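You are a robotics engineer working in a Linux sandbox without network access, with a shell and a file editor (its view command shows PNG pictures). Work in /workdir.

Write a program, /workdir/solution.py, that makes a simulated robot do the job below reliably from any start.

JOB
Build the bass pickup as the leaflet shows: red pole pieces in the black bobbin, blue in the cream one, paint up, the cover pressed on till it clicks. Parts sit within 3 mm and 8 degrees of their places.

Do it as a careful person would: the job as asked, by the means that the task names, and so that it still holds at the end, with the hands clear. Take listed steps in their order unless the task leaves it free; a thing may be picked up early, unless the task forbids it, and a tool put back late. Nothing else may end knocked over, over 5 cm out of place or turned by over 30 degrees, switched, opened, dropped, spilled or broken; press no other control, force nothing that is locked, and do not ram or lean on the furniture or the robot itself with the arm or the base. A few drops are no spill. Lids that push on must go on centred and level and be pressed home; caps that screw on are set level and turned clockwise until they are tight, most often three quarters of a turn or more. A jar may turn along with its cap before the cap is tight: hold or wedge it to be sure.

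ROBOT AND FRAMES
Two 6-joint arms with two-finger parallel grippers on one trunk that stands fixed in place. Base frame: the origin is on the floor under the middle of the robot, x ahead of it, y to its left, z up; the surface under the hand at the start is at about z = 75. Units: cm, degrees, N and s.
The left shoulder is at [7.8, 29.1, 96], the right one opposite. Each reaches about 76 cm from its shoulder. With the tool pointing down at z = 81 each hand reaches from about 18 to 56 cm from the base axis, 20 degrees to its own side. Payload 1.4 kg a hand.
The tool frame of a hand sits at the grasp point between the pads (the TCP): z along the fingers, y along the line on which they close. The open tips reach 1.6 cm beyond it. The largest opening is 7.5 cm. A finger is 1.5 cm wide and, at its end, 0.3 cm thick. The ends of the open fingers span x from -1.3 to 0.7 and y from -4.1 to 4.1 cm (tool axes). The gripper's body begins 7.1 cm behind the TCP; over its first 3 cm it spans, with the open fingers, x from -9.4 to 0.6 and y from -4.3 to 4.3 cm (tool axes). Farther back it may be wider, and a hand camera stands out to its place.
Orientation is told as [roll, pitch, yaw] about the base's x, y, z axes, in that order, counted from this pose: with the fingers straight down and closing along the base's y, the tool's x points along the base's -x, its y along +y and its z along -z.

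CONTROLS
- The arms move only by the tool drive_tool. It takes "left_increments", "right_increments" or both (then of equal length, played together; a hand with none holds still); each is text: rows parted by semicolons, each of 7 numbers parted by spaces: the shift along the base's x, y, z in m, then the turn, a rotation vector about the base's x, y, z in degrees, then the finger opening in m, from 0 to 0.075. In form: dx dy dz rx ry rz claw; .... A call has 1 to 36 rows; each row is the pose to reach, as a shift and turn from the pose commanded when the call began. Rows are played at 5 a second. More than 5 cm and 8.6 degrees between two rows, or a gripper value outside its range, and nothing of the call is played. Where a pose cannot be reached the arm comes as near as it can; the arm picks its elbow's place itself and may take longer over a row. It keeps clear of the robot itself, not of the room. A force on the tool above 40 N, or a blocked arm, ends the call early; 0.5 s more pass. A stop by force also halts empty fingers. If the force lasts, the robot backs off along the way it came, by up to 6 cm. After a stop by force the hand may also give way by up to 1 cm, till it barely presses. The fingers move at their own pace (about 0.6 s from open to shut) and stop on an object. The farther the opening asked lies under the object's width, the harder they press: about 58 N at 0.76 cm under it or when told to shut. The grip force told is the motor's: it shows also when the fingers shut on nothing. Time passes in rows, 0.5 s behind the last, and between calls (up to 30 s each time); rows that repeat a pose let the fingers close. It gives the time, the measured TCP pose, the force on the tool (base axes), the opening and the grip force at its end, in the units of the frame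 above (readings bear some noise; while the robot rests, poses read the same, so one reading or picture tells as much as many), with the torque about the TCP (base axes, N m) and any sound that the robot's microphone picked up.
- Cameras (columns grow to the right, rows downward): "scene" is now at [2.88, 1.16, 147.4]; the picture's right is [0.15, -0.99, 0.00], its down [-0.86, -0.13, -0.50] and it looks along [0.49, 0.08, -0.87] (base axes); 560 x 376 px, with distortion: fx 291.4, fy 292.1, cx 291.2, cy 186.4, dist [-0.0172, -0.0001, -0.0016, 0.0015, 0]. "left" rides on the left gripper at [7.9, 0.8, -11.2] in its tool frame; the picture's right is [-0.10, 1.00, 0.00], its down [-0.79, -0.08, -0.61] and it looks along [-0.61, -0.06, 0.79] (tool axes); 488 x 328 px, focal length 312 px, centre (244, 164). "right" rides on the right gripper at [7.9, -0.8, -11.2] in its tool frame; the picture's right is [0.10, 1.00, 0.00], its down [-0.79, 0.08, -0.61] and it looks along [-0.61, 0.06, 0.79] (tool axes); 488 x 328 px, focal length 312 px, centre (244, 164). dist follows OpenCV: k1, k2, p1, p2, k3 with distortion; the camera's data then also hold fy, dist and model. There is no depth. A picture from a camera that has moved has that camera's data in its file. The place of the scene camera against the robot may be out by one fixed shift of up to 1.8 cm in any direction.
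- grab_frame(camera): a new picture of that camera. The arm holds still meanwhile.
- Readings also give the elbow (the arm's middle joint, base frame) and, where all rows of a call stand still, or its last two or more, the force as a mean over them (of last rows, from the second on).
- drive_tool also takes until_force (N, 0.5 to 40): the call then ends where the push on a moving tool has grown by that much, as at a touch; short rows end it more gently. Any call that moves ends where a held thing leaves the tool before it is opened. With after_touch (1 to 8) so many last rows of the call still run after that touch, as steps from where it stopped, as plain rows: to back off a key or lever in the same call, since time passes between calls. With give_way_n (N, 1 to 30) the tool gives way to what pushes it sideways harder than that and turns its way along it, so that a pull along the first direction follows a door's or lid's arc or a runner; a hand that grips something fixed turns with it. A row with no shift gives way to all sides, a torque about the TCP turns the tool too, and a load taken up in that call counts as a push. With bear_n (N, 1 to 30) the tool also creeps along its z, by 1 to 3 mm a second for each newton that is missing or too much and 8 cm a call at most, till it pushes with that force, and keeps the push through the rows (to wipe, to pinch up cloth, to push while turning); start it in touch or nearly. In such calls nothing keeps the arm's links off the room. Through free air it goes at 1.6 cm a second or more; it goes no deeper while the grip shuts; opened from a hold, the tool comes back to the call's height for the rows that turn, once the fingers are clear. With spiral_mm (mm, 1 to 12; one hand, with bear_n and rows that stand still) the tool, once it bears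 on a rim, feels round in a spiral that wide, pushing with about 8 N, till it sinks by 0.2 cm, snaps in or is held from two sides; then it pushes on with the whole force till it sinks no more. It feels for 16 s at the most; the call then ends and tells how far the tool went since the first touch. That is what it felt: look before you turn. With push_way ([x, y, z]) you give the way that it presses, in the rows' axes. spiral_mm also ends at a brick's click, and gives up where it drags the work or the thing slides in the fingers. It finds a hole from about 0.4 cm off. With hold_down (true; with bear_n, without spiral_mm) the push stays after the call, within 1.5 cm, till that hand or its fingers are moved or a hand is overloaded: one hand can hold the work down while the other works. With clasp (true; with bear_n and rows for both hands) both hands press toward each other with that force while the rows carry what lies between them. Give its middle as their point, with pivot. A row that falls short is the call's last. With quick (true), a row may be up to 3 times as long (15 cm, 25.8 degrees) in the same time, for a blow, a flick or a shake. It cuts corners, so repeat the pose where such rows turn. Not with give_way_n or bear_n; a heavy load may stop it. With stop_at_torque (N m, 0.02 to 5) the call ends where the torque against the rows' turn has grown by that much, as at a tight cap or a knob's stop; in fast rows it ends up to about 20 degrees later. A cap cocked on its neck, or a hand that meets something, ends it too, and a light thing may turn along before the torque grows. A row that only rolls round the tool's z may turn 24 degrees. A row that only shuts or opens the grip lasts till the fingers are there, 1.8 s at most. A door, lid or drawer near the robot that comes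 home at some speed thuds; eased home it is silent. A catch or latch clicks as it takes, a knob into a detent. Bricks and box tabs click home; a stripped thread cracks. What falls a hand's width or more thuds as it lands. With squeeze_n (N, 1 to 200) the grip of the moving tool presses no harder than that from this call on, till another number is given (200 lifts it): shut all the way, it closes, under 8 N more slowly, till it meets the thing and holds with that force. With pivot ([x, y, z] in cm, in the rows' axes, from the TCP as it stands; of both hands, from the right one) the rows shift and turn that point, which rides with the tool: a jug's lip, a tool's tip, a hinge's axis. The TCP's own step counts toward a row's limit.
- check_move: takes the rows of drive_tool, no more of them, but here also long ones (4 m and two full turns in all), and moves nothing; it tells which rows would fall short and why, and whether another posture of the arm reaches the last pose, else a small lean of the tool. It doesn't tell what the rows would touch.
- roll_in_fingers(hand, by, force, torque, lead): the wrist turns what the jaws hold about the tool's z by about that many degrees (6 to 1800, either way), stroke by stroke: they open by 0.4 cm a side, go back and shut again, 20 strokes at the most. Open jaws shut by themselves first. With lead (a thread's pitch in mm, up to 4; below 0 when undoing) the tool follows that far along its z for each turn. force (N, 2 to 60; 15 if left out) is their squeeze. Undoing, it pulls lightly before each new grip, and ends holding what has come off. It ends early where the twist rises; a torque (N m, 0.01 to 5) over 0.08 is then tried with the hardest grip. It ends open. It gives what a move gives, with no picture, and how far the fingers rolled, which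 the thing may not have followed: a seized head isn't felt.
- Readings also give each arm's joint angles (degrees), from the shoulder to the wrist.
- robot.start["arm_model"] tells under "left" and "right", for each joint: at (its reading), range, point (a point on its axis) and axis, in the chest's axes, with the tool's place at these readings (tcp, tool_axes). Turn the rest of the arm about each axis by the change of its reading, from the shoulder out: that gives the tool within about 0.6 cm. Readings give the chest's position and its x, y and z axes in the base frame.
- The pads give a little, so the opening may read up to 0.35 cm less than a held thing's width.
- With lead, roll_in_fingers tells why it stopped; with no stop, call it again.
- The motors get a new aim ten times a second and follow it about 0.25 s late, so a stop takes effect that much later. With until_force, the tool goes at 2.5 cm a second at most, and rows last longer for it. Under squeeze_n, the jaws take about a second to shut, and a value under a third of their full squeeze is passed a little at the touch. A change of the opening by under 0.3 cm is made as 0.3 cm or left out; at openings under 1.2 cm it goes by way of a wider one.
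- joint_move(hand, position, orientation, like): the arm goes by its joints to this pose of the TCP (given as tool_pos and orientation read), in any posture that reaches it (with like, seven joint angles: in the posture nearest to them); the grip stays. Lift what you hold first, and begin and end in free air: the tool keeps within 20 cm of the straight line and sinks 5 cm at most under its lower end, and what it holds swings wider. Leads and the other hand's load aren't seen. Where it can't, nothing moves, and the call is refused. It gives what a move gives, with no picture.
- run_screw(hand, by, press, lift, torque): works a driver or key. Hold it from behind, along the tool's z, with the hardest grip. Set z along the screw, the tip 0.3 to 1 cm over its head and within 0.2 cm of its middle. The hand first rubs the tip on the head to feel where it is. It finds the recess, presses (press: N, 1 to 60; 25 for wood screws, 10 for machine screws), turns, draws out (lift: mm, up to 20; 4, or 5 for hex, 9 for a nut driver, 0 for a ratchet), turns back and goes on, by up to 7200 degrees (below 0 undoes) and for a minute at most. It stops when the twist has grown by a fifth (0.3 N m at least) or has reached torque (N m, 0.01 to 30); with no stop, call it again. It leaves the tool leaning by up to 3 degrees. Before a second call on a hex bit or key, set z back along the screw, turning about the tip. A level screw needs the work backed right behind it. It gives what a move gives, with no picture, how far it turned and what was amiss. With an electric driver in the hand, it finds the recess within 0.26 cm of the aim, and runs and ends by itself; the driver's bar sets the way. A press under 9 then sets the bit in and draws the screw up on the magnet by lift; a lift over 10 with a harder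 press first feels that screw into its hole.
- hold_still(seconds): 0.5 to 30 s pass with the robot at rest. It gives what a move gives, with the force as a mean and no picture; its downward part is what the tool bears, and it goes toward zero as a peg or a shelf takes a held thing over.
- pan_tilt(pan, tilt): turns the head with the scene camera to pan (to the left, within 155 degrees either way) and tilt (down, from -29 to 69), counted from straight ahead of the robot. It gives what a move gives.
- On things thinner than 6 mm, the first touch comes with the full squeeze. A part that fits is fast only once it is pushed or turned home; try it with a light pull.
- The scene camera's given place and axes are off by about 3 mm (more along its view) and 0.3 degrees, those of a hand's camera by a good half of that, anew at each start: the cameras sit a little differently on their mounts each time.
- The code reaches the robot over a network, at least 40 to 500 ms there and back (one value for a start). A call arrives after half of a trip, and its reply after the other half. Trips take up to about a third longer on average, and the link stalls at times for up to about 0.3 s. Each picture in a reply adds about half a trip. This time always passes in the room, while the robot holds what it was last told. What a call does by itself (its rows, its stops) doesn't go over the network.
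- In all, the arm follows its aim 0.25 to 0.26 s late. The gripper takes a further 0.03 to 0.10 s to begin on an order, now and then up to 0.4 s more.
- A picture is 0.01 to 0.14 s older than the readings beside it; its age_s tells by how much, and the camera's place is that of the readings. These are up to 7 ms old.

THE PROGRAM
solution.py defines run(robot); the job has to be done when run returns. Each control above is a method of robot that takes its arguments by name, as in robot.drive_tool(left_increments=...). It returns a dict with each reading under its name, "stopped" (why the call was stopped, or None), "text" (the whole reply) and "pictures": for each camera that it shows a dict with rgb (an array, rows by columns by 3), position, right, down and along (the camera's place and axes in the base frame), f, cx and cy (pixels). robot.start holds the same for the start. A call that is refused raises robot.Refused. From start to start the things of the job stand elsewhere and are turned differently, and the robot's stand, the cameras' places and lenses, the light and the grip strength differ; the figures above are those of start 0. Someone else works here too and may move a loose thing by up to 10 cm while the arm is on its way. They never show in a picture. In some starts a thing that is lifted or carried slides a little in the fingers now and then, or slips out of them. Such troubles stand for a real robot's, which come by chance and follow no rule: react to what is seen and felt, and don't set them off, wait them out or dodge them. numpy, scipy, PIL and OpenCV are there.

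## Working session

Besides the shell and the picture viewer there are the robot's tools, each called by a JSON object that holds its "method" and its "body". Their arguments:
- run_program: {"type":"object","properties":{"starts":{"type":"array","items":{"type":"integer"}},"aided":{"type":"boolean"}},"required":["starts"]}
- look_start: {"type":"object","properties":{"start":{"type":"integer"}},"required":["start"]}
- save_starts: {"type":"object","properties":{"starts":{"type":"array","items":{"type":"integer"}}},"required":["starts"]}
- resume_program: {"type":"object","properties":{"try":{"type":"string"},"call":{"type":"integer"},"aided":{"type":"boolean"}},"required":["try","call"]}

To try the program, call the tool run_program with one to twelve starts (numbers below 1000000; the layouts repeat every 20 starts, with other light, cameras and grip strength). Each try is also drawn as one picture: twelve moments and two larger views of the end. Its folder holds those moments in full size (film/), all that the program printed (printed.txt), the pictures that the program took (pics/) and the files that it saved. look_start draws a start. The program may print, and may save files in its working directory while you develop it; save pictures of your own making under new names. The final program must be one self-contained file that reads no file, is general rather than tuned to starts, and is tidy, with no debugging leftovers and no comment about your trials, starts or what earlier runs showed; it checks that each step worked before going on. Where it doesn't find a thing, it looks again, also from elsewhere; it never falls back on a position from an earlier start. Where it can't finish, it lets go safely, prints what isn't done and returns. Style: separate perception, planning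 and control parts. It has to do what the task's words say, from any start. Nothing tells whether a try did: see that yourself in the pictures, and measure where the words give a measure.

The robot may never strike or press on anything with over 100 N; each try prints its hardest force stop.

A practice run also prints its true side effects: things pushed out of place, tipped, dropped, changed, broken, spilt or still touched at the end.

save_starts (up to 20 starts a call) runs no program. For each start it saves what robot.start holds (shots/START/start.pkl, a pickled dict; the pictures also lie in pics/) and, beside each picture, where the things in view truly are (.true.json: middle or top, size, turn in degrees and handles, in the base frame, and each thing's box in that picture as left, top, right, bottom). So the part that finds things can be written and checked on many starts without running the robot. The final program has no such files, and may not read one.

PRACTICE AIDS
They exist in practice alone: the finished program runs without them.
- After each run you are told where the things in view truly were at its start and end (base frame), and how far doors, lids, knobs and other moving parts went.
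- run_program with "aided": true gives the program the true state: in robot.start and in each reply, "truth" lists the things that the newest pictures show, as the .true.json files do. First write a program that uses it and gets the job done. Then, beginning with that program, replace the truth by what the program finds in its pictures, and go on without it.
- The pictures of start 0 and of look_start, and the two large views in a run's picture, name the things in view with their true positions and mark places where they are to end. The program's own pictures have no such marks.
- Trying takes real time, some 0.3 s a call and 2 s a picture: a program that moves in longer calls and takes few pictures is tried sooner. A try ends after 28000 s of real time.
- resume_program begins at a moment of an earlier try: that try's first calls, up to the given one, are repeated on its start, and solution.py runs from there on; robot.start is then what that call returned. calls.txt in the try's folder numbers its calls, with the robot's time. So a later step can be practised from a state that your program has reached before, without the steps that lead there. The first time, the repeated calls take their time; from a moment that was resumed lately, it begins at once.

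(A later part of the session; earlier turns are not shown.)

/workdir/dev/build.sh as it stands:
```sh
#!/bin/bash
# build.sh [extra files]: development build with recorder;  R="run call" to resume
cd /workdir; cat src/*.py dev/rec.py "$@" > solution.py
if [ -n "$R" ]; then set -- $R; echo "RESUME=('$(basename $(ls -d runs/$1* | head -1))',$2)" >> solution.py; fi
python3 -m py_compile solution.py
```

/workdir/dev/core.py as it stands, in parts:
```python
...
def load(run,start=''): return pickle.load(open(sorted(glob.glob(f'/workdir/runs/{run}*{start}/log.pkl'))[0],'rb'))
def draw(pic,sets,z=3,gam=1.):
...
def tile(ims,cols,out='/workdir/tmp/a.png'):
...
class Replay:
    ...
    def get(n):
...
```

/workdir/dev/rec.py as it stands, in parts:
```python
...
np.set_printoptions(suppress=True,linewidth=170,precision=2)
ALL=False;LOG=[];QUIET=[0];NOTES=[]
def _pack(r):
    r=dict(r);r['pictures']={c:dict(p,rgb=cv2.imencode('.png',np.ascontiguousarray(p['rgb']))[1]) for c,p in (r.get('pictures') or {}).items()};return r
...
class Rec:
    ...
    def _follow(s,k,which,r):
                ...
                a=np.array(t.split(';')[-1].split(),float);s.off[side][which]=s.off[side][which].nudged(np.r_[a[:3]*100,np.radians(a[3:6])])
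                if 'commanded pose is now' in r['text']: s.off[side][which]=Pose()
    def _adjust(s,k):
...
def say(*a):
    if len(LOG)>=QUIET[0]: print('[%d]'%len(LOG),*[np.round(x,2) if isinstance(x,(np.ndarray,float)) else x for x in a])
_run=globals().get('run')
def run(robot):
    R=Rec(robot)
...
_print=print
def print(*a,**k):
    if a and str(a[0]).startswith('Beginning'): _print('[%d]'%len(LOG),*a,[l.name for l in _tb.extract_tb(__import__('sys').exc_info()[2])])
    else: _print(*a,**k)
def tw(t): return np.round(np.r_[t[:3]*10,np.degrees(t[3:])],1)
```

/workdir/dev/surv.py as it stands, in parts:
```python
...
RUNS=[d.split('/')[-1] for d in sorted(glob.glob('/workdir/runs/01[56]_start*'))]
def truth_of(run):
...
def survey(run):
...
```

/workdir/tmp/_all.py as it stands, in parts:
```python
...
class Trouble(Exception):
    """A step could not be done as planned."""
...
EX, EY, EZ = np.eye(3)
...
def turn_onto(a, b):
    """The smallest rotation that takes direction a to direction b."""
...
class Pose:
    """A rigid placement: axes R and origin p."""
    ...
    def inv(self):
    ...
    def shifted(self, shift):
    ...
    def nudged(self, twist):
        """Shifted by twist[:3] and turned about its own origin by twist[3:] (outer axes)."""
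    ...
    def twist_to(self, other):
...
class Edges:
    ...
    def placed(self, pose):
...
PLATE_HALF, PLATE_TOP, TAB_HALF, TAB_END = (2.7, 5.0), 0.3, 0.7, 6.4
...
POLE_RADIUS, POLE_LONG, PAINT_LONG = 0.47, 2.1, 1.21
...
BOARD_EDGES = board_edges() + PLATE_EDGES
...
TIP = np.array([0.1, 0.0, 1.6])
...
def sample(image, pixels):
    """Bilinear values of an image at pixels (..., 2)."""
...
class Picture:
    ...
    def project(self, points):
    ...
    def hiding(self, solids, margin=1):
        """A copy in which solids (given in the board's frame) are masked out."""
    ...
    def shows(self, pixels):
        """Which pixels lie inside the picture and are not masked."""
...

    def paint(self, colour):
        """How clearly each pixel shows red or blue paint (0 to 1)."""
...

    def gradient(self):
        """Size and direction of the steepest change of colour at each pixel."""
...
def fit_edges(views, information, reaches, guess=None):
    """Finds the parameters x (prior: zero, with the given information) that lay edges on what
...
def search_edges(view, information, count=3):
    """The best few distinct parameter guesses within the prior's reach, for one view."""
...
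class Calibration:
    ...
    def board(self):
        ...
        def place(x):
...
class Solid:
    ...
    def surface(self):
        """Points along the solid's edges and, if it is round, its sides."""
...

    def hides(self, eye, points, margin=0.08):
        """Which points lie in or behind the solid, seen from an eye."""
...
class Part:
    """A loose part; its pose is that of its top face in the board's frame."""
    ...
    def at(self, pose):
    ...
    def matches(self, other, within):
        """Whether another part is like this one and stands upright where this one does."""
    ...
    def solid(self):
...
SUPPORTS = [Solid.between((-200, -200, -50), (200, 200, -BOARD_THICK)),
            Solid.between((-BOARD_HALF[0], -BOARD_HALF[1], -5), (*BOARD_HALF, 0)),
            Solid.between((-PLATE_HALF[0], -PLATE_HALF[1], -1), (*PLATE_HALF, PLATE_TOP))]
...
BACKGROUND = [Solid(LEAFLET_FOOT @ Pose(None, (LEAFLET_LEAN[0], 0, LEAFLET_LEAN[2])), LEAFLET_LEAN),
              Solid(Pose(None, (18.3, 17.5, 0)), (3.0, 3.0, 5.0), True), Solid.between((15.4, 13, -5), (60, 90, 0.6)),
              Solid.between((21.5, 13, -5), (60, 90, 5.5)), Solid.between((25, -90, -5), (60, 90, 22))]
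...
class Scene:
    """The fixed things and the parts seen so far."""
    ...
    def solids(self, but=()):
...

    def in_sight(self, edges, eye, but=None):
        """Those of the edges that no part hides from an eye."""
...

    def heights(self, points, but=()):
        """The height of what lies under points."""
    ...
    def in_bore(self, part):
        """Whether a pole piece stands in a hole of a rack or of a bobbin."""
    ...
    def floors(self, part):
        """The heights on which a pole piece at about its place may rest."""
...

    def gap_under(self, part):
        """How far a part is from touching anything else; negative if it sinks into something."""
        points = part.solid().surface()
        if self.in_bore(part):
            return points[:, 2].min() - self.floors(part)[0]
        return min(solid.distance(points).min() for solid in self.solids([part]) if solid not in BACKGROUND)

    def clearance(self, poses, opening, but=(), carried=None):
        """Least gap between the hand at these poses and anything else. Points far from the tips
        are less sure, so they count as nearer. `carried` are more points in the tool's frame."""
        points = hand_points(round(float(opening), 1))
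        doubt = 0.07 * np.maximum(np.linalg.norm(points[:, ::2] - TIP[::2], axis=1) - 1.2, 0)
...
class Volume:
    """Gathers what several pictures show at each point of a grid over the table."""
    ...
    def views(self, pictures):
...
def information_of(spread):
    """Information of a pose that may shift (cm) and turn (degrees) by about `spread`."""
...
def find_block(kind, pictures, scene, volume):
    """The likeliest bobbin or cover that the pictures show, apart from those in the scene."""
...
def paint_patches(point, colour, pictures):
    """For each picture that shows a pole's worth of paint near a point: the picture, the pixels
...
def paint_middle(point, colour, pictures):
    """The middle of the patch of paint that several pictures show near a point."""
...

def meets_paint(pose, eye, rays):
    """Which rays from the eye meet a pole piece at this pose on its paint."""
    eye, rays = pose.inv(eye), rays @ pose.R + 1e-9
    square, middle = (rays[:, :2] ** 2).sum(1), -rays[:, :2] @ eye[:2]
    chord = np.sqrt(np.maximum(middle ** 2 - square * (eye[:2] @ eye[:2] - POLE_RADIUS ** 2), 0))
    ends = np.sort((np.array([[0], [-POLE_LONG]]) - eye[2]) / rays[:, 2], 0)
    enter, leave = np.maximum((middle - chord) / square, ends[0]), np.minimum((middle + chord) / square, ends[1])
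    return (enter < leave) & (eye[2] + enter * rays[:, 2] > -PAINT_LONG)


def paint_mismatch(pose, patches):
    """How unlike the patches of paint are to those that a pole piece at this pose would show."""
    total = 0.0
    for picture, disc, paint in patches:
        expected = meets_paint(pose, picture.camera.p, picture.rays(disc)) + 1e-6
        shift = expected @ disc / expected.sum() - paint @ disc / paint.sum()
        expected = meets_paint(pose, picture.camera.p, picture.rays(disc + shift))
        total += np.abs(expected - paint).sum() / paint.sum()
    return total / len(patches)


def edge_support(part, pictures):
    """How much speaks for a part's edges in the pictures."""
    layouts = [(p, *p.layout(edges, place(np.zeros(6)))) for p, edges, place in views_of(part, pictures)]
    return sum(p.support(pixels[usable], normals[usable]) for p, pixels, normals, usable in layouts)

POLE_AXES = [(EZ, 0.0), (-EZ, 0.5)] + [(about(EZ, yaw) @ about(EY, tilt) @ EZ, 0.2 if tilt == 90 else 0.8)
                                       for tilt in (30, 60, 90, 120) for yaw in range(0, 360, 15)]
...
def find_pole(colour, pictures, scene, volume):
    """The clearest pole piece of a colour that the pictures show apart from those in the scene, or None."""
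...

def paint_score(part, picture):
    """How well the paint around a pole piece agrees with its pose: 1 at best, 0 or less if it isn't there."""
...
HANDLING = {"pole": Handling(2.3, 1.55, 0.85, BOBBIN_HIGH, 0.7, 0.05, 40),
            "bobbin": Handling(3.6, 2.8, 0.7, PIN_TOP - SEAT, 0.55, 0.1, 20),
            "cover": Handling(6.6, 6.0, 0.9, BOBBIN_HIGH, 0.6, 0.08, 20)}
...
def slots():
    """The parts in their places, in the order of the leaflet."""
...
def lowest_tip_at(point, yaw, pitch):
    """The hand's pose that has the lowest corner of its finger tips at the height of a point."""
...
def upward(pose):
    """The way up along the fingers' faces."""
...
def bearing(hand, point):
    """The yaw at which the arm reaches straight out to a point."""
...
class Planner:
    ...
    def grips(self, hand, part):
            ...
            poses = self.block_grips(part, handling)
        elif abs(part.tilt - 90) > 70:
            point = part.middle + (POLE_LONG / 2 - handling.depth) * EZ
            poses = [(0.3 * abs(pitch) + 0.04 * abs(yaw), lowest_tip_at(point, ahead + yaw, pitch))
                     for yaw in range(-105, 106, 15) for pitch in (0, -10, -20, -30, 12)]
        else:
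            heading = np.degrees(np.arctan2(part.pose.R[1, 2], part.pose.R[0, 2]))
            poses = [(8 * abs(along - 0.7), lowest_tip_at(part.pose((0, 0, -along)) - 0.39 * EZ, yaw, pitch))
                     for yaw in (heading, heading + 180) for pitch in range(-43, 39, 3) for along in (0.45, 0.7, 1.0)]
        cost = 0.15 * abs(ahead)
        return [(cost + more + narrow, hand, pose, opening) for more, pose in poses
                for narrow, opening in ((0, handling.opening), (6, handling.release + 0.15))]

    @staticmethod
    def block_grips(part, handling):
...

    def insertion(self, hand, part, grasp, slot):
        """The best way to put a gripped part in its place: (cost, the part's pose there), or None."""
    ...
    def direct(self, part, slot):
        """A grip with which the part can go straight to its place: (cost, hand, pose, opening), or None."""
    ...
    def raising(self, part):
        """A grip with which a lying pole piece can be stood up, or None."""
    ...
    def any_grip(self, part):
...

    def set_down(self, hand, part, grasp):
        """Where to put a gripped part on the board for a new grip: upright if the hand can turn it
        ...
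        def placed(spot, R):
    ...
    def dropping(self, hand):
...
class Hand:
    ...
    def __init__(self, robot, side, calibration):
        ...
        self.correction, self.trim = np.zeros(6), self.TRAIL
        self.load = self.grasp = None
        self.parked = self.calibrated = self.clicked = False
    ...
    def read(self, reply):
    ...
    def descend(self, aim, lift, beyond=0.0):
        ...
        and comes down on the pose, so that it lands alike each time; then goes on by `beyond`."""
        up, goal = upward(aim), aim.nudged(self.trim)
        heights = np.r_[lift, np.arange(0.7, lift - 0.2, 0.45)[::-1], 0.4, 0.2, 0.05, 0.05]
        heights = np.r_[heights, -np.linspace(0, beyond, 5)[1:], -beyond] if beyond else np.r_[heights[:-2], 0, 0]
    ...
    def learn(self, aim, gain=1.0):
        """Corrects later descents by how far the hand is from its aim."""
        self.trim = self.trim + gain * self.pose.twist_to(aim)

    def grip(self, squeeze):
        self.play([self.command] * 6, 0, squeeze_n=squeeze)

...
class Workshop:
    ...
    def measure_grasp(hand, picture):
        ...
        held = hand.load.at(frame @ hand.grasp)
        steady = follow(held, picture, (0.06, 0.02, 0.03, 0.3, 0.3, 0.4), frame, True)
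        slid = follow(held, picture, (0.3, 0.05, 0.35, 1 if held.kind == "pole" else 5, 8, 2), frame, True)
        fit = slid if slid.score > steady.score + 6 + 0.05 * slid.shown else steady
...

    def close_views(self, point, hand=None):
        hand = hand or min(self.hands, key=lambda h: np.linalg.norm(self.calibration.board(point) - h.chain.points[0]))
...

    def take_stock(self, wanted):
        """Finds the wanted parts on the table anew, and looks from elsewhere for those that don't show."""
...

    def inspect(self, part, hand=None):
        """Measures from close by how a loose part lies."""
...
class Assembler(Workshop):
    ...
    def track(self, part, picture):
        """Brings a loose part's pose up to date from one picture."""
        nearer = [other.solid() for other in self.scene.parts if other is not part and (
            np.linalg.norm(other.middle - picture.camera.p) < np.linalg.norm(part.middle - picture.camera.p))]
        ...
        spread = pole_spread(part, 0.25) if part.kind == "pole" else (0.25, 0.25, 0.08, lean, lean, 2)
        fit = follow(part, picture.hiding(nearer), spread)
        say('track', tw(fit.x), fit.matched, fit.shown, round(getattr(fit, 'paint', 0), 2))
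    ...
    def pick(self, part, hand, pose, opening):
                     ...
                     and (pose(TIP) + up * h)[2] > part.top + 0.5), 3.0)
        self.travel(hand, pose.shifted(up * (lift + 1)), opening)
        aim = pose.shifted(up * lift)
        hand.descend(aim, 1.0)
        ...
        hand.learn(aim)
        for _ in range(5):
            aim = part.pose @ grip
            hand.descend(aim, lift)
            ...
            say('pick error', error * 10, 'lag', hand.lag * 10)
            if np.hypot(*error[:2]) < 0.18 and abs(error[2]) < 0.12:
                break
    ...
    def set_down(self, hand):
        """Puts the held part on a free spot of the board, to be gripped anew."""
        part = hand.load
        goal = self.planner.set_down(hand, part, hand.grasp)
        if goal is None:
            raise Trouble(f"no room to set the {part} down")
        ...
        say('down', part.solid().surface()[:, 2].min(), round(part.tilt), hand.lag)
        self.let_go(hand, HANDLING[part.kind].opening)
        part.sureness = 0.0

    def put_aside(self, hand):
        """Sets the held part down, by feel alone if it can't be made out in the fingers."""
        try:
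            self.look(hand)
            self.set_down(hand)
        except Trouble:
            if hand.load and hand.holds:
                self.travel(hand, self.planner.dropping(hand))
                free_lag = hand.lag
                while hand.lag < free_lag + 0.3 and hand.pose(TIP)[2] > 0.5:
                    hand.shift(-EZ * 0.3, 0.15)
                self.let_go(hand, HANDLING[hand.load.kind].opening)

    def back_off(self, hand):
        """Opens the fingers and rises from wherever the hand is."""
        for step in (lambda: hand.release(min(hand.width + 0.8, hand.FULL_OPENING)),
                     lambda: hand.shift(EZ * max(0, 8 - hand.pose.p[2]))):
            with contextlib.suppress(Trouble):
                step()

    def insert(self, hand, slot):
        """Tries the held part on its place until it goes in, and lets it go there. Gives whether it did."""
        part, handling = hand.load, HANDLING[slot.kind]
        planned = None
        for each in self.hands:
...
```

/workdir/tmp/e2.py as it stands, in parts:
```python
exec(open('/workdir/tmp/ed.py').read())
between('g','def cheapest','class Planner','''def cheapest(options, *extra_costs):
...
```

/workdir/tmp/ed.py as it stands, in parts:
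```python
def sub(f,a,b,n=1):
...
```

View /workdir/tmp/a.png

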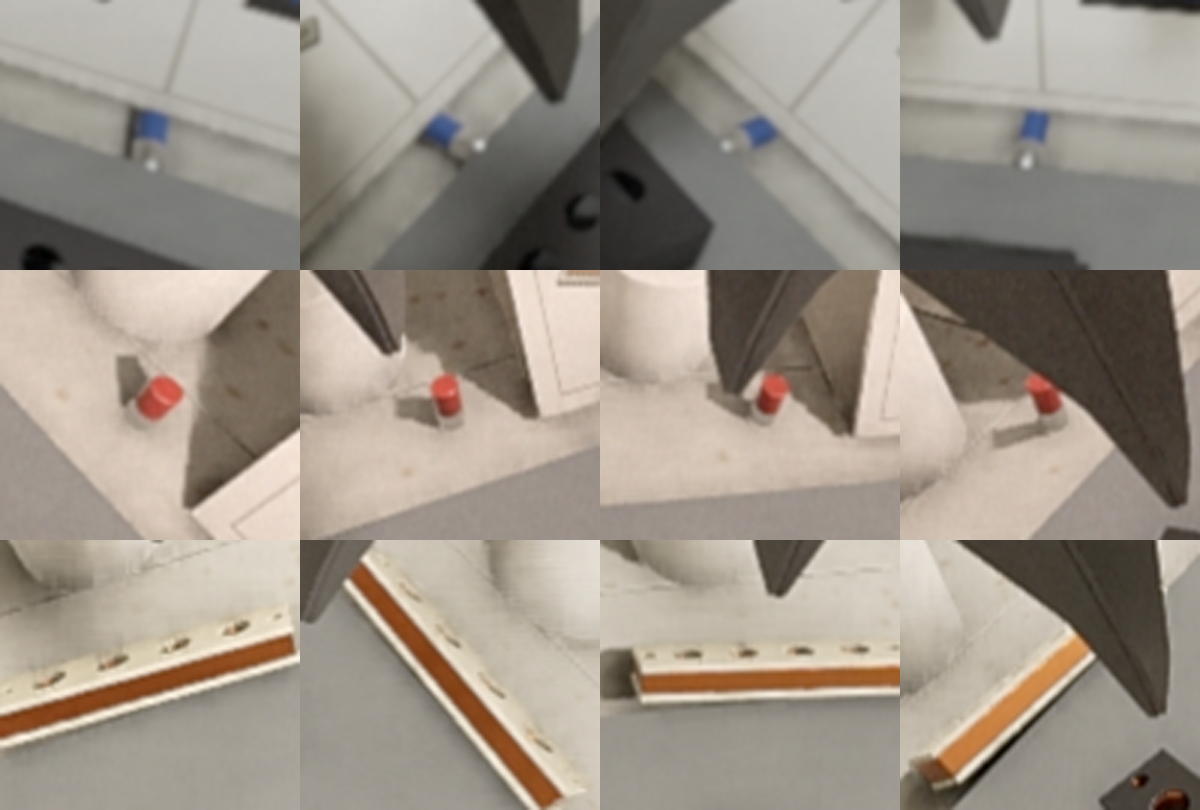

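```bash
cd /workdir && cat > tmp/e3.py <<'E'
exec(open('/workdir/tmp/ed.py').read())
between('c','    def paint(self','    def gradient','''    def paint(self, colour, wary=True):
        """How clearly each pixel shows red or blue paint (0 to 1). If wary, brownish reds don't count."""
        if (colour, wary) not in self.paints:
            red, green, blue = np.moveaxis(self.balanced, 2, 0)
            if colour == "red":
                chroma, full = red - green - (2.5 if wary else 1.2) * np.maximum(green - blue, 0), red
            else:
                chroma, full = blue - np.maximum(red, green - 0.3 * (blue - red)), blue
            self.paints[colour, wary] = np.clip((chroma / (np.minimum(full, 130) + 15) - 0.14) / 0.16, 0, 1)
        return self.paints[colour, wary] * self.clear

''')
between('e','    def hides','SIZES =','''    def hides(self, eye, points, margin):
        """Which points lie in or behind the solid, seen from an eye."""
        rays = (points - eye) @ self.pose.R + 1e-9
        ends = (np.multiply.outer((-1, 1), self.half + margin) - self.pose.inv(eye))[:, None] / rays
        return ends.min(0).max(1) < np.minimum(ends.max(0).min(1), 1)


def in_sight(points, eye, solids, margin=-0.03):
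    """Which points none of the solids hides from an eye."""
    return ~np.any([solid.hides(eye, points, margin) for solid in solids] + [np.zeros(len(points), bool)], 0)


''')
between('e','    def in_sight','    def heights','''    def around(self, part):
        """The solids that may hide some of a part."""
        return SUPPORTS[1:] + [p.solid() for p in self.parts if p is not part]

    def landmarks(self, eye):
        """The edges in sight whose places are known."""
        sets = [(None, BOARD_EDGES)] + [(p, p.edges(Pose(None, -eye) @ p.pose).placed(p.pose))
                                        for p in self.parts if p.fitted and p.kind == "bobbin"]
        return sum(edges[in_sight(edges.points, eye, [p.solid() for p in self.parts if p is not owner], 0.08)]
                   for owner, edges in sets)

''')
between('f','def meets_paint','def paint_mismatch','''def meets_paint(pose, eye, rays):
    """Which rays from the eye meet a pole piece at this pose on its paint, and how far along."""
    eye, rays = pose.inv(eye), rays @ pose.R + 1e-9
    square, middle = (rays[:, :2] ** 2).sum(1), -rays[:, :2] @ eye[:2]
    chord = np.sqrt(np.maximum(middle ** 2 - square * (eye[:2] @ eye[:2] - POLE_RADIUS ** 2), 0))
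    ends = np.sort((np.array([[0], [-POLE_LONG]]) - eye[2]) / rays[:, 2], 0)
    enter, leave = np.maximum((middle - chord) / square, ends[0]), np.minimum((middle + chord) / square, ends[1])
    return (enter < leave) & (eye[2] + enter * rays[:, 2] > -PAINT_LONG), enter


''')
sub('f','picture.rays(disc)) + 1e-6','picture.rays(disc))[0] + 1e-6')
sub('f','picture.rays(disc + shift))','picture.rays(disc + shift))[0]')
sub('f','0.2 if tilt == 90 else 0.8','0.2 if tilt == 90 else 1.6')
between('f','def paint_score',None,'''def paint_score(part, picture, around):
    """How well the paint around a pole piece agrees with its pose: 1 at best, about 0 if it is too
    dark or hidden to tell, less if the pole isn't there."""
    eye, middle = picture.camera.p, part.pose((0, 0, -PAINT_LONG / 2))
    distance = picture.camera.inv(middle)[2]
    steps = np.linspace(-1, 1, 25) * picture.focal / max(distance, 2)
    pixels = np.stack(np.meshgrid(steps, steps), -1).reshape(-1, 2) + picture.project(middle)
    rays = picture.rays(pixels)
    expected, along = meets_paint(part.pose, eye, rays)
    shown = picture.shows(pixels) & in_sight(eye + rays * np.where(expected, along, distance)[:, None], eye, around, 0.03)
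    paint = sample(picture.paint(part.colour, wary=False), pixels)
    bare = (1 - paint) * np.clip((sample(picture.smooth, pixels).mean(1) - 15) / 25, 0, 1)
    return (np.where(expected, paint - 0.5 * bare, -0.7 * paint) @ shown) / ((expected & shown).sum() + 10)


def follow(part, picture, spread, around=(), frame=Pose(), held=False):
    """Looks in one picture for a part that may have moved by about `spread` along a frame's axes.
    The fit has the part's pose, a score to compare fits by, and whether the part was seen."""
    local, eye = frame.inv @ part.pose, picture.camera.inv @ frame
    edges = part.edges(eye @ local)
    edges = edges[in_sight(part.pose(edges.points), picture.camera.p, around)]
    if held and part.kind == "pole":
        edges = edges[edges.points[:, 2] > -PAINT_LONG - 0.01]  # bare metal mirrors what is near it
    view = picture, edges, lambda x: eye @ local.nudged(x)
    information = information_of(spread)
    fits = [fit_edges([view], information, (3, 2, 2), guess)
            for guess in [np.zeros(6)] + search_edges(view, information, 4)]
    for fit in fits:
        fit.pose = frame @ local.nudged(fit.x)
        fit.score = fit.matched - 0.35 * fit.shown - 0.5 * fit.x @ information @ fit.x
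        fit.seen = fit.share > 0.5 and fit.matched > 40
        if part.kind == "pole":
            paint = fit.paint = paint_score(part.at(fit.pose), picture, around)
            fit.score += 30 * paint
            fit.seen = paint > 0.1 or (paint > -0.15 and fit.share > 0.55 and fit.matched > 15)
    return max(fits, key=lambda fit: fit.score)


def height_in_place(part, pictures, scene):
    """How far above its place a part sits that should be there: inf if the pictures show that it
    isn't there, and nan if they don't show the place."""
    fits = [follow(part, picture, (0.03, 0.03, 0.4, 1.5, 1, 0.5), scene.around(part)) for picture in pictures]
    for f in fits: say('in place', str(part), tw(f.x), f.matched, f.shown, round(getattr(f, 'paint', 0), 2))
    heights = [part.at(fit.pose).top - part.top if fit.seen else np.inf
               for fit in fits if fit.shown > (12 if part.kind == "pole" else 60)]
    return sorted(heights)[(len(heights) - 1) // 2] if heights else np.nan


''')
sub('i','(0.06, 0.02, 0.03, 0.3, 0.3, 0.4), frame, True)','(0.06, 0.02, 0.03, 0.3, 0.3, 0.4), (), frame, True)')
sub('i','8, 2), frame, True)','8, 2), (), frame, True)')
between('j','        nearer = [other.solid()','        lean = ','')
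sub('j','follow(part, picture.hiding(nearer), spread)','follow(part, picture, spread, self.scene.around(part))')
# --- grips
between('g','''        elif abs(part.tilt - 90) > 70:''','''        cost = 0.15''','''        elif abs(part.tilt - 90) > 70:
            top = part.middle + POLE_LONG / 2 * EZ
            poses = [(0.3 * abs(pitch) + 0.04 * abs(yaw) + 40 * less,
                      lowest_tip_at(top + (less - handling.depth) * EZ, ahead + yaw, pitch))
                     for yaw in range(-105, 106, 15) for pitch in (0, -10, -20, -28, -35, -43, 12, 24, 35)
                     for less in (0, 0.2)]
        else:
            heading = np.degrees(np.arctan2(part.pose.R[1, 2], part.pose.R[0, 2]))
            poses = [(8 * abs(along - 0.7) + 40 * less,
                      lowest_tip_at(part.pose((0, 0, -along)) + (less - 0.39) * EZ, yaw, pitch))
                     for yaw in (heading, heading + 180) for pitch in range(-43, 39, 3)
                     for along in (0.45, 0.7, 1.0, 1.3) for less in (0, 0.15)]
''')
sub('g','''    def set_down(self''','''    def grip(self, part, slot):
        """The best grip on a part: one for a slot if there is any, else one to set it down with."""
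        plan = slot and self.direct(part, slot)
        if plan:
            return plan
        plan = (part.kind == "pole" and self.raising(part)) or self.any_grip(part)
        return plan and (plan[0] + 40, *plan[1:])

    def set_down(self''')
# --- control
sub('h','self.load = self.grasp = None','self.load = self.grasp = self.aim = None')
sub('h','''        up, goal = upward(aim), aim.nudged(self.trim)
''','''        self.aim, up, goal = aim, upward(aim), aim.nudged(self.trim)
''')
sub('h','''        self.trim = self.trim + gain * self.pose.twist_to(aim)
''','''        self.trim = self.trim + gain * self.pose.twist_to(aim)
        if np.linalg.norm(self.trim[:3]) > 2.0:
            raise Trouble(f"the {self.side} hand doesn't follow its aim")
''')
sub('j','''        self.travel(hand, pose.shifted(up * (lift + 1)), opening)
''','''        hand.aim = pose
        self.travel(hand, pose.shifted(up * (lift + 1)), opening)
''')
sub('j','''        for _ in range(5):
            aim = part.pose @ grip''','''        for slack in (0, 0.03, 0.06, 0.1, 0.15):
            aim = part.pose @ grip''')
sub('j','np.hypot(*error[:2]) < 0.18 and abs(error[2]) < 0.12:','np.hypot(*error[:2]) < 0.18 + slack and abs(error[2]) < 0.12 + slack:')
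between('i','    def inspect',None,'''    def inspect(self, part):
        """Measures from close by how a loose part lies."""
        pictures = self.close_views(part.middle)
        self.scene.parts.remove(part)
        found = self.find(part, pictures)
        if not found or found.colour != part.colour or found.sureness < 0.45:
            raise Trouble(f"the {part} isn't where it was")
        say('inspected', str(part), found.middle, found.middle - part.middle, round(found.tilt), found.pose.R[:, 2], float(found.sureness))
        found.sureness = 1.0
        self.scene.parts.append(found)


''')
between('i','    def close_views','    def take_stock','''    def close_views(self, point, distance=22, sides=((-75, 8), (0, 12), (75, 8))):
        """Pictures of a point from several sides (yaw and pitch), by the nearer hand."""
        hand = min(self.hands, key=lambda h: np.linalg.norm(self.calibration.board(point) - h.chain.points[0]))
        return self.views(hand, [(point, distance, bearing(hand, point) + yaw, pitch) for yaw, pitch in sides])

''')
between('k','    ROUNDS',None,'''    STEPS_PER_PART, TROUBLES_PER_PART = 30, 9

    def __init__(self, robot):
        super().__init__(robot)
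        self.slots = slots()
        self.stale, self.audited, self.latched = True, False, False

    def loose(self):
        return [part for part in self.scene.parts if not part.fitted]

    def empty_slots(self):
        fitted = [part for part in self.scene.parts if part.fitted]
        return [slot for slot in self.slots if not any(slot.matches(part, 0.1) for part in fitted)]

    def review(self):
        """Looks over the whole table. Loose parts that sit in their places count as fitted."""
        self.take_stock(self.empty_slots())
        for slot, part in itertools.product(self.empty_slots(), self.loose()):
            if slot.matches(part, 0.2):
                part.pose, part.fitted = slot.pose, True
        self.stale = False
        self.audit()

    def place_views(self):
        """Slanting pictures of the baseplate, which show how high the parts on it sit."""
        return self.close_views(1.5 * EZ, 19, ((-45, -14), (0, -14), (45, -14)))

    def audit(self):
        """Checks the fitted parts from several sides, and presses down those that sit too high."""
        fitted = [part for part in self.scene.parts if part.fitted]
        pictures = self.place_views() if fitted else []
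        for part in fitted if all(part.kind != "cover" for part in fitted) else []:
            height = height_in_place(part, pictures, self.scene)
            if 0.22 < height < np.inf:
                self.press(part, height, 8)
                pictures = self.place_views()
                height = height_in_place(part, pictures, self.scene)
            if height > 0.35:
                self.scene.parts.remove(part)
                self.stale = True
        if self.stale:
            raise Trouble("a part has left its place")
        self.audited = True

    def fit(self, hand, slot):
        """Puts the held part in its slot and checks that it is there; else sets it down for a new grip."""
        part = hand.load
        self.audited = False
        if not self.insert(hand, slot):
            return self.set_down(hand)
        part.fitted = True
        if part.kind != "cover" and not height_in_place(part, [self.look(hand)], self.scene) < 0.25:
            self.audit()

    def fetch(self, parts, slot):
        """Takes the handiest of the parts to a slot, or off the baseplate if there is none."""
        plans = {part: self.planner.grip(part, slot) for part in parts}
        part = min(parts, key=lambda p: (p.sureness >= 0.5, plans[p][0] if plans[p] else np.inf))
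        if part.sureness < (0.5 if plans[part] and part.tilt < 3 else 1):
            return self.inspect(part)
        if not plans[part]:
            raise Trouble(f"the {part} can't be gripped")
        _, hand, pose, opening = plans[part]
        say('PLAN', str(part), part.middle, hand.side, plans[part][0], 'yaw', round(np.degrees(np.arctan2(-pose.R[1, 0], -pose.R[0, 0]))), 'pitch', round(np.degrees(np.arcsin(pose.R[2, 0]))), 'roll', round(np.degrees(np.arcsin(pose.R[2, 1]))), opening)
        part.sureness = 0.0
        self.pick(part, hand, pose, opening)
        if slot:
            self.fit(hand, slot)
        else:
            self.set_down(hand)

    def latch(self):
        """Presses the cover until it has clicked and sits on the baseplate."""
        cover = next(part for part in self.scene.parts if part.kind == "cover")
        for force, along in ((25, 0), (34, 0), (34, 3.0), (34, -3.0)):
            height = height_in_place(cover, self.place_views(), self.scene)
            if height > 0.9:
                self.scene.parts.remove(cover)
                self.stale = True
                raise Trouble("the cover isn't in its place")
            self.latched = any(hand.clicked for hand in self.hands)
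            if self.latched:
                return
            self.press(cover, 0.2, force, along)
        raise Trouble("the cover doesn't click")

    def advance(self):
        """Takes the next step toward the finished pickup."""
        slot = next(iter(self.empty_slots()), None)
        wanted = [part for part in self.loose() if str(part) == str(slot)]
        intruders = [part for part in self.loose()
                     if (np.abs(part.solid().surface()[:, :2]) < np.add(PLATE_HALF, 0.1)).all(1).any()]
        if slot is None:
            self.latch()
        elif self.stale:
            self.review()
        elif intruders:
            self.fetch([max(intruders, key=lambda part: part.top)], None)
        elif not wanted:
            self.stale = True
            raise Trouble(f"no {slot} is to be seen")
        elif slot.kind == "cover" and not self.audited:
            self.audit()
        else:
            self.fetch(wanted, slot)

    def recover(self):
        """Notes where the work failed, and frees the hands of what they hold."""
        for hand in self.hands:
            if hand.aim:
                self.planner.failures.append((hand, hand.aim))
            if hand.load and hand.holds:
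                self.put_aside(hand)
            elif hand.load:
                self.scene.parts.remove(hand.load)
                hand.load, self.stale = None, True

    def withdraw(self):
        """Takes both hands out of the way."""
        for hand in sorted(self.hands, key=lambda h: h.pose.p[2]):
            for _ in range(3):
                try:
                    self.park(hand)
                except Trouble as trouble:
                    say('UNSAFE', trouble)
                    self.back_off(hand)

    def work(self):
        steps, troubles, fewest = 0, 0, len(self.slots)
        while not self.latched and steps < self.STEPS_PER_PART and troubles < self.TROUBLES_PER_PART:
            steps += 1
            for hand in self.hands:
                hand.aim = None
            try:
                self.advance()
            except Trouble as trouble:
                print(f"Trying again: {trouble}.")
                troubles += 1
                self.stale |= troubles % 3 == 2
                self.recover()
            if len(self.empty_slots()) < fewest:
                steps, troubles, fewest = 0, 0, len(self.empty_slots())
        self.withdraw()
        undone = [f"{slot} not fitted" for slot in self.empty_slots()] + ["cover not latched"] * (not self.latched)
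        print("Not done: " + ", ".join(undone) + "." if undone else "The pickup is built.")


def run(robot):
    Job(robot).work()
''')
between('j','    def put_aside','    def insert','''    def put_aside(self, hand):
        """Sets the held part down: by sight, else by feel, else it is let go where it is."""
        for way in (self.set_down, self.set_down_blind, self.back_off):
            with contextlib.suppress(Trouble):
                if hand.load:
                    way(hand)

    def set_down_blind(self, hand):
        self.travel(hand, self.planner.dropping(hand))
        free_lag = hand.lag
        while hand.lag < free_lag + 0.3 and hand.pose(TIP)[2] > 0.5:
            hand.shift(-EZ * 0.3, 0.15)
        hand.load.pose = hand.pose @ hand.grasp
        self.let_go(hand, HANDLING[hand.load.kind].opening)

    @staticmethod
    def back_off(hand):
        """Opens the fingers and rises from wherever the hand is, away from the robot's body."""
        for step in (lambda: hand.release(min(hand.width + 0.8, hand.FULL_OPENING)),
                     lambda: hand.shift(EZ * 2), lambda: hand.shift(np.array([1.5, 0, 3]))):
            with contextlib.suppress(Trouble):
                step()

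''')
sub('j','''        part = hand.load
        goal = self.planner.set_down''','''        part = hand.load
        self.look(hand)
        goal = self.planner.set_down''')
sub('j','''        self.let_go(hand, HANDLING[part.kind].opening)
        part.sureness = 0.0
''','''        self.let_go(hand, HANDLING[part.kind].opening)
''')
sub('/workdir/dev/rec.py',"""    if len(LOG)>=QUIET[0]: print('[%d]'%len(LOG),*[np.round(x,2) if isinstance(x,(np.ndarray,float)) else x for x in a])""",
"""    if len(LOG)>=QUIET[0]:
        if not SAYF: SAYF.append(None if __name__=='sol' else open('say.txt','w',1))
        _print('[%d]'%len(LOG),*[np.round(x,2) if isinstance(x,(np.ndarray,float)) else x for x in a],file=SAYF[0])""")
sub('/workdir/dev/rec.py','NOTES=[]\n','NOTES=[];SAYF=[]\n')
sub('/workdir/dev/rec.py',"""    if a and str(a[0]).startswith('Beginning'): _print('[%d]'%len(LOG),*a,[l.name for l in _tb.extract_tb(__import__('sys').exc_info()[2])])""",
"""    if a and str(a[0]).startswith('Trying'):
        say('TROUBLE',*a,[l.name for l in _tb.extract_tb(__import__('sys').exc_info()[2])][2:])
        if __name__!='sol': _print('[%d]'%len(LOG),a[0][14:])""")
sub('/workdir/dev/rec.py',"if 'commanded pose is now' in r['text']:","if 'commanded pose is now' in r['text'] or 'out of reach' in r['text']:")
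E
python3 tmp/e3.py && dev/build.sh && cat > tmp/log.sh <<'E'
#!/bin/bash
# log.sh run [extra grep -v pattern]
grep -v "\]    ray\|\] track\|\] found\|\] trial\|\] in place\|\] press \|\] pick error\|\] lowered\|\] grasp  ${2:+\|$2}" /workdir/runs/$1*/say.txt -h | cut -c1-170
E
cat > tmp/f1.py <<'E'
import sys; sys.path.insert(0,'/workdir/dev')
from surv import *
core.say=lambda *a:None
V=Volume()
for r in RUNS:
    if sys.argv[1:] and r[9:] not in sys.argv[1:]: continue
    P=survey(r);sc=Scene();T=truth_of(r);o=[]
    for s in sorted(slots(),key=lambda s:-s.half[0]):
        p=find_pole(s.colour,P,sc,V) if s.kind=='pole' else find_block(s.kind,P,sc,V)
        if p is None: o.append('none');continue
        sc.parts.append(p);n,c,t=min(T,key=lambda t:np.linalg.norm(t[1]-p.middle));e=np.linalg.norm(c-p.middle)
        if e>0.2 or abs(t.get('tilt',0)-p.tilt)>4: o.append('%s %s e%.2f tilt %d/%d'%(p,p.middle.round(1),e,p.tilt,t.get('tilt',0)))
    pickle.dump([(p.kind,p.colour,p.pose.R,p.pose.p) for p in sc.parts],open(f'/workdir/tmp/parts_{r}.pkl','wb'));print(r,o,flush=True)
E
time python3 tmp/f1.py 8 3 18 1 14
```

```text
015_start1 []
015_start3 []
016_start14 ['red pole [-5.8 28.8  0. ] e0.23 tilt 0/0']
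016_start18 []
016_start8 ['blue pole [ 12.  -17.5  -0.1] e0.77 tilt 123/90']
real	0m34.659s
user	0m34.163s
sys	0m0.628s
```

```bash
cd /workdir && cat > tmp/f2.py <<'E'
import sys; sys.path.insert(0,'/workdir/dev')
from surv import *
P=survey('016_start8');sc=Scene();pt=np.array([12.05,-18,-.5]);col='blue'
m=paint_middle(pt,col,P);print(m);patches=list(paint_patches(m,col,P));pics=[p for p,_,_ in patches];print([(p.camera.p-m).round(0) for p in pics])
o=[]
for axis,rar in POLE_AXES:
    part=Part('pole',col,Pose(turn_onto(EZ,axis),m+axis*PAINT_LONG/2));gap=abs(sc.gap_under(part))
    a=(rar,(gap/.25)**2,12*paint_mismatch(part.pose,patches),-0.08*edge_support(part,pics)/len(pics));o.append((sum(a),axis.round(2),np.round(a,2)))
o.sort(key=lambda x:x[0])
for x in o[:6]+[x for x in o if x[1][0]>.95]: print(x)
ims=[]
for p,disc,paint in patches:
    u=p.project(m);a=cv2.getRectSubPix(p.rgb.astype(np.uint8),(40,40),tuple(u))[::-1,::-1,::-1];b=cv2.getRectSubPix((p.paint(col)*255).astype(np.uint8),(40,40),tuple(u))[::-1,::-1]
    ims.append(cv2.resize(np.vstack([a,np.dstack([b]*3)]),None,fx=4,fy=4,interpolation=cv2.INTER_NEAREST))
tile(ims,8)
E
python3 tmp/f2.py
```

```text
[ 12.174 -17.965  -0.258]
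[array([-19.,  32.,  26.]), array([-15.,  32.,  23.]), array([-28.,   5.,  31.]), array([-28., -10.,  31.]), array([-22., -10.,  30.]), array([-16.,  -8.,  28.]), array([-19.,   3.,  26.]), array([-21., -12.,  23.]), array([-18.,   7.,  27.])]
(np.float64(7.840086363090668), array([ 0.61, -0.61, -0.5 ]), array([ 1.6 ,  0.04,  7.01, -0.8 ]))
(np.float64(8.024602202135323), array([ 0.43, -0.75, -0.5 ]), array([ 1.6 ,  0.02,  7.25, -0.85]))
(np.float64(8.90569256003499), array([ 0.75, -0.43, -0.5 ]), array([ 1.6 ,  0.02,  7.44, -0.15]))
(np.float64(9.171225540174637), array([ 0.22, -0.84, -0.5 ]), array([ 1.6 ,  0.04,  7.91, -0.37]))
(np.float64(10.087481304837857), array([ 0.84, -0.22, -0.5 ]), array([ 1.6 ,  0.04,  8.52, -0.07]))
(np.float64(10.793817361253499), array([-0.  , -0.87, -0.5 ]), array([1.6 , 0.02, 9.08, 0.1 ]))
(np.float64(10.825596851335687), array([1., 0., 0.]), array([ 0.2 ,  0.51, 10.73, -0.61]))
(np.float64(11.078458090020957), array([ 0.97, -0.26,  0.  ]), array([ 0.2 ,  0.2 , 10.54,  0.14]))
(np.float64(11.64816251833612), array([0.97, 0.26, 0.  ]), array([ 0.2 ,  0.2 , 11.65, -0.41]))
```

View /workdir/tmp/a.png

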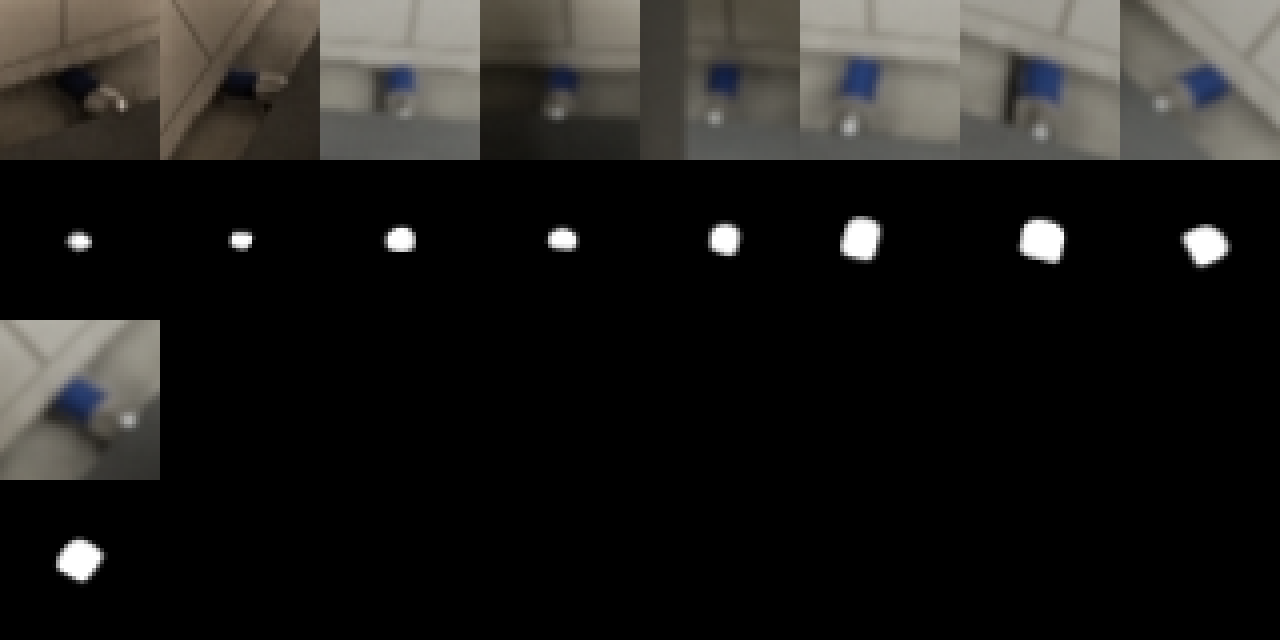

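```bash
cd /workdir && cat >> tmp/f2.py <<'E'
ims=[]
for p,disc,paint in patches[2:]:
    part=Part('pole',col,Pose(turn_onto(EZ,EX),(12.65,-18,-.53)));u=p.project(m)
    big=draw(p,[(p.project(part.pose(part.edges(p.camera.inv@part.pose).points)),(0,255,255)),(p.project(BOARD_EDGES.points),(0,0,255))],8,.7)[::-1,::-1]
    ims.append(cv2.getRectSubPix(big.copy(),(300,300),tuple(u*8))[::-1,::-1]);e=meets_paint(part.pose,p.camera.p,p.rays(disc))[0];print(e.sum(),paint.sum())
tile(ims,4)
E
python3 tmp/f2.py | tail -7
```

```text
120 85.85519
124 76.620476
129 93.395325
147 122.116165
155 136.79968
155 119.41647
156 122.56969
```

View /workdir/tmp/a.png

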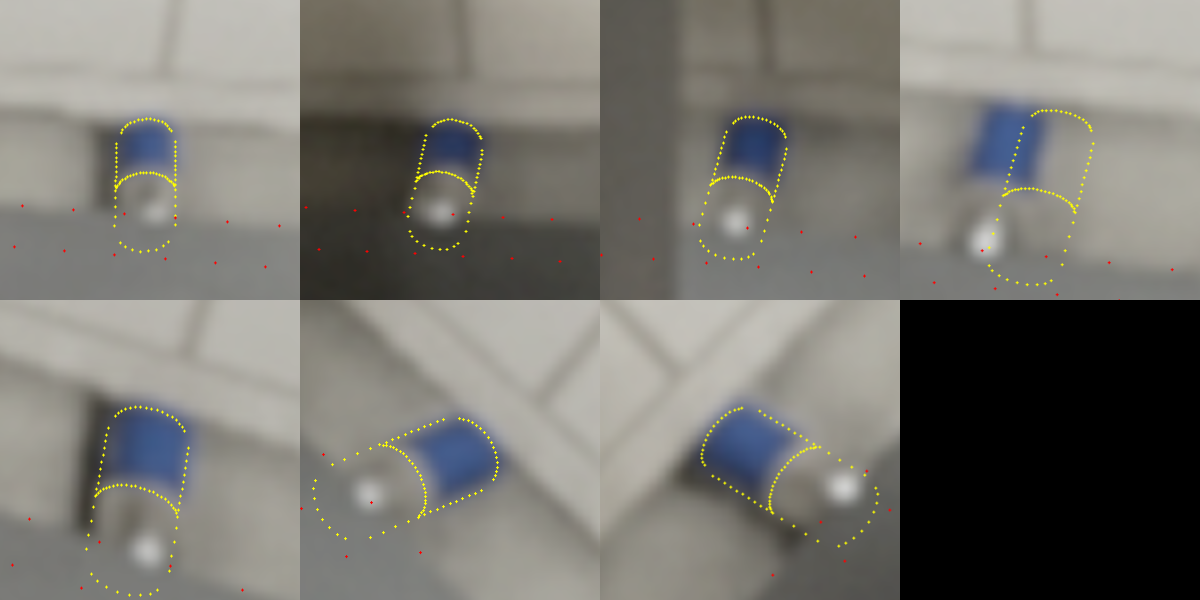

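```bash
cd /workdir && cat > tmp/e4.py <<'E'
exec(open('/workdir/tmp/ed.py').read())
between('f','def paint_mismatch','def edge_support','''def paint_mismatch(pose, patches):
    """How unlike the patches of paint are to those that a pole piece at this pose would show.
    Near pictures count most, and a patch may come out a little small."""
    misses, weights = [], []
    for picture, disc, paint in patches:
        expected = meets_paint(pose, picture.camera.p, picture.rays(disc))[0] + 1e-6
        shift = expected @ disc / expected.sum() - paint @ disc / paint.sum()
        expected = meets_paint(pose, picture.camera.p, picture.rays(disc + shift))[0]
        misses.append(np.where(expected, 0.7 * (1 - paint), 1.3 * paint).sum() / (paint.sum() + expected.sum()) * 2)
        weights.append(np.linalg.norm(picture.camera.p - pose.p) ** -3)
    return np.average(misses, weights=weights)


''')
between('e','    def gap_under','    def clearance','''    def gap_under(self, part):
        """How far a part is from being held up; negative if it sinks into something."""
        points = part.solid().surface()
        if self.in_bore(part):
            return points[:, 2].min() - self.floors(part)[0]
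        gaps = np.min([solid.distance(points) for solid in self.solids([part]) if solid not in BACKGROUND], 0)
        if part.kind == "pole" and 20 < part.tilt % 90 < 70 and gaps.min() > -0.15:
            return gaps[(points - part.middle) @ part.pose.R[:, 2] * part.pose.R[2, 2] > 0].min()
        return gaps.min()

''')
sub('f','0.2 if tilt == 90 else 1.6','0.2 if tilt == 90 else 1.0')
E
python3 tmp/e4.py; (python3 tmp/f1.py 0 1 2 3 4 5 6 8 & python3 tmp/f1.py 9 11 12 14 17 18 19; wait)
```

```text
015_start0 []
016_start11 ['cream bobbin [11.2 16.6  0.2] e0.30 tilt 52/40']
015_start1 []
016_start12 ['cream bobbin [-6.9 32.7 -0.4] e0.27 tilt 0/0', 'black bobbin [12.3 21.  -0. ] e0.24 tilt 29/27']
015_start2 []
016_start14 ['red pole [-5.8 28.8  0. ] e0.23 tilt 0/0']
015_start3 []
016_start17 []
015_start4 []
016_start18 []
015_start5 []
016_start19 []
016_start6 ['blue pole [  2.9 -27.5  -0.5] e0.04 tilt 55/90']
016_start9 ['red pole [-7.9 28.3  0.1] e0.24 tilt 0/0']
016_start8 []
```

```bash
cd /workdir && dev/build.sh
```

```text
(no output)
```

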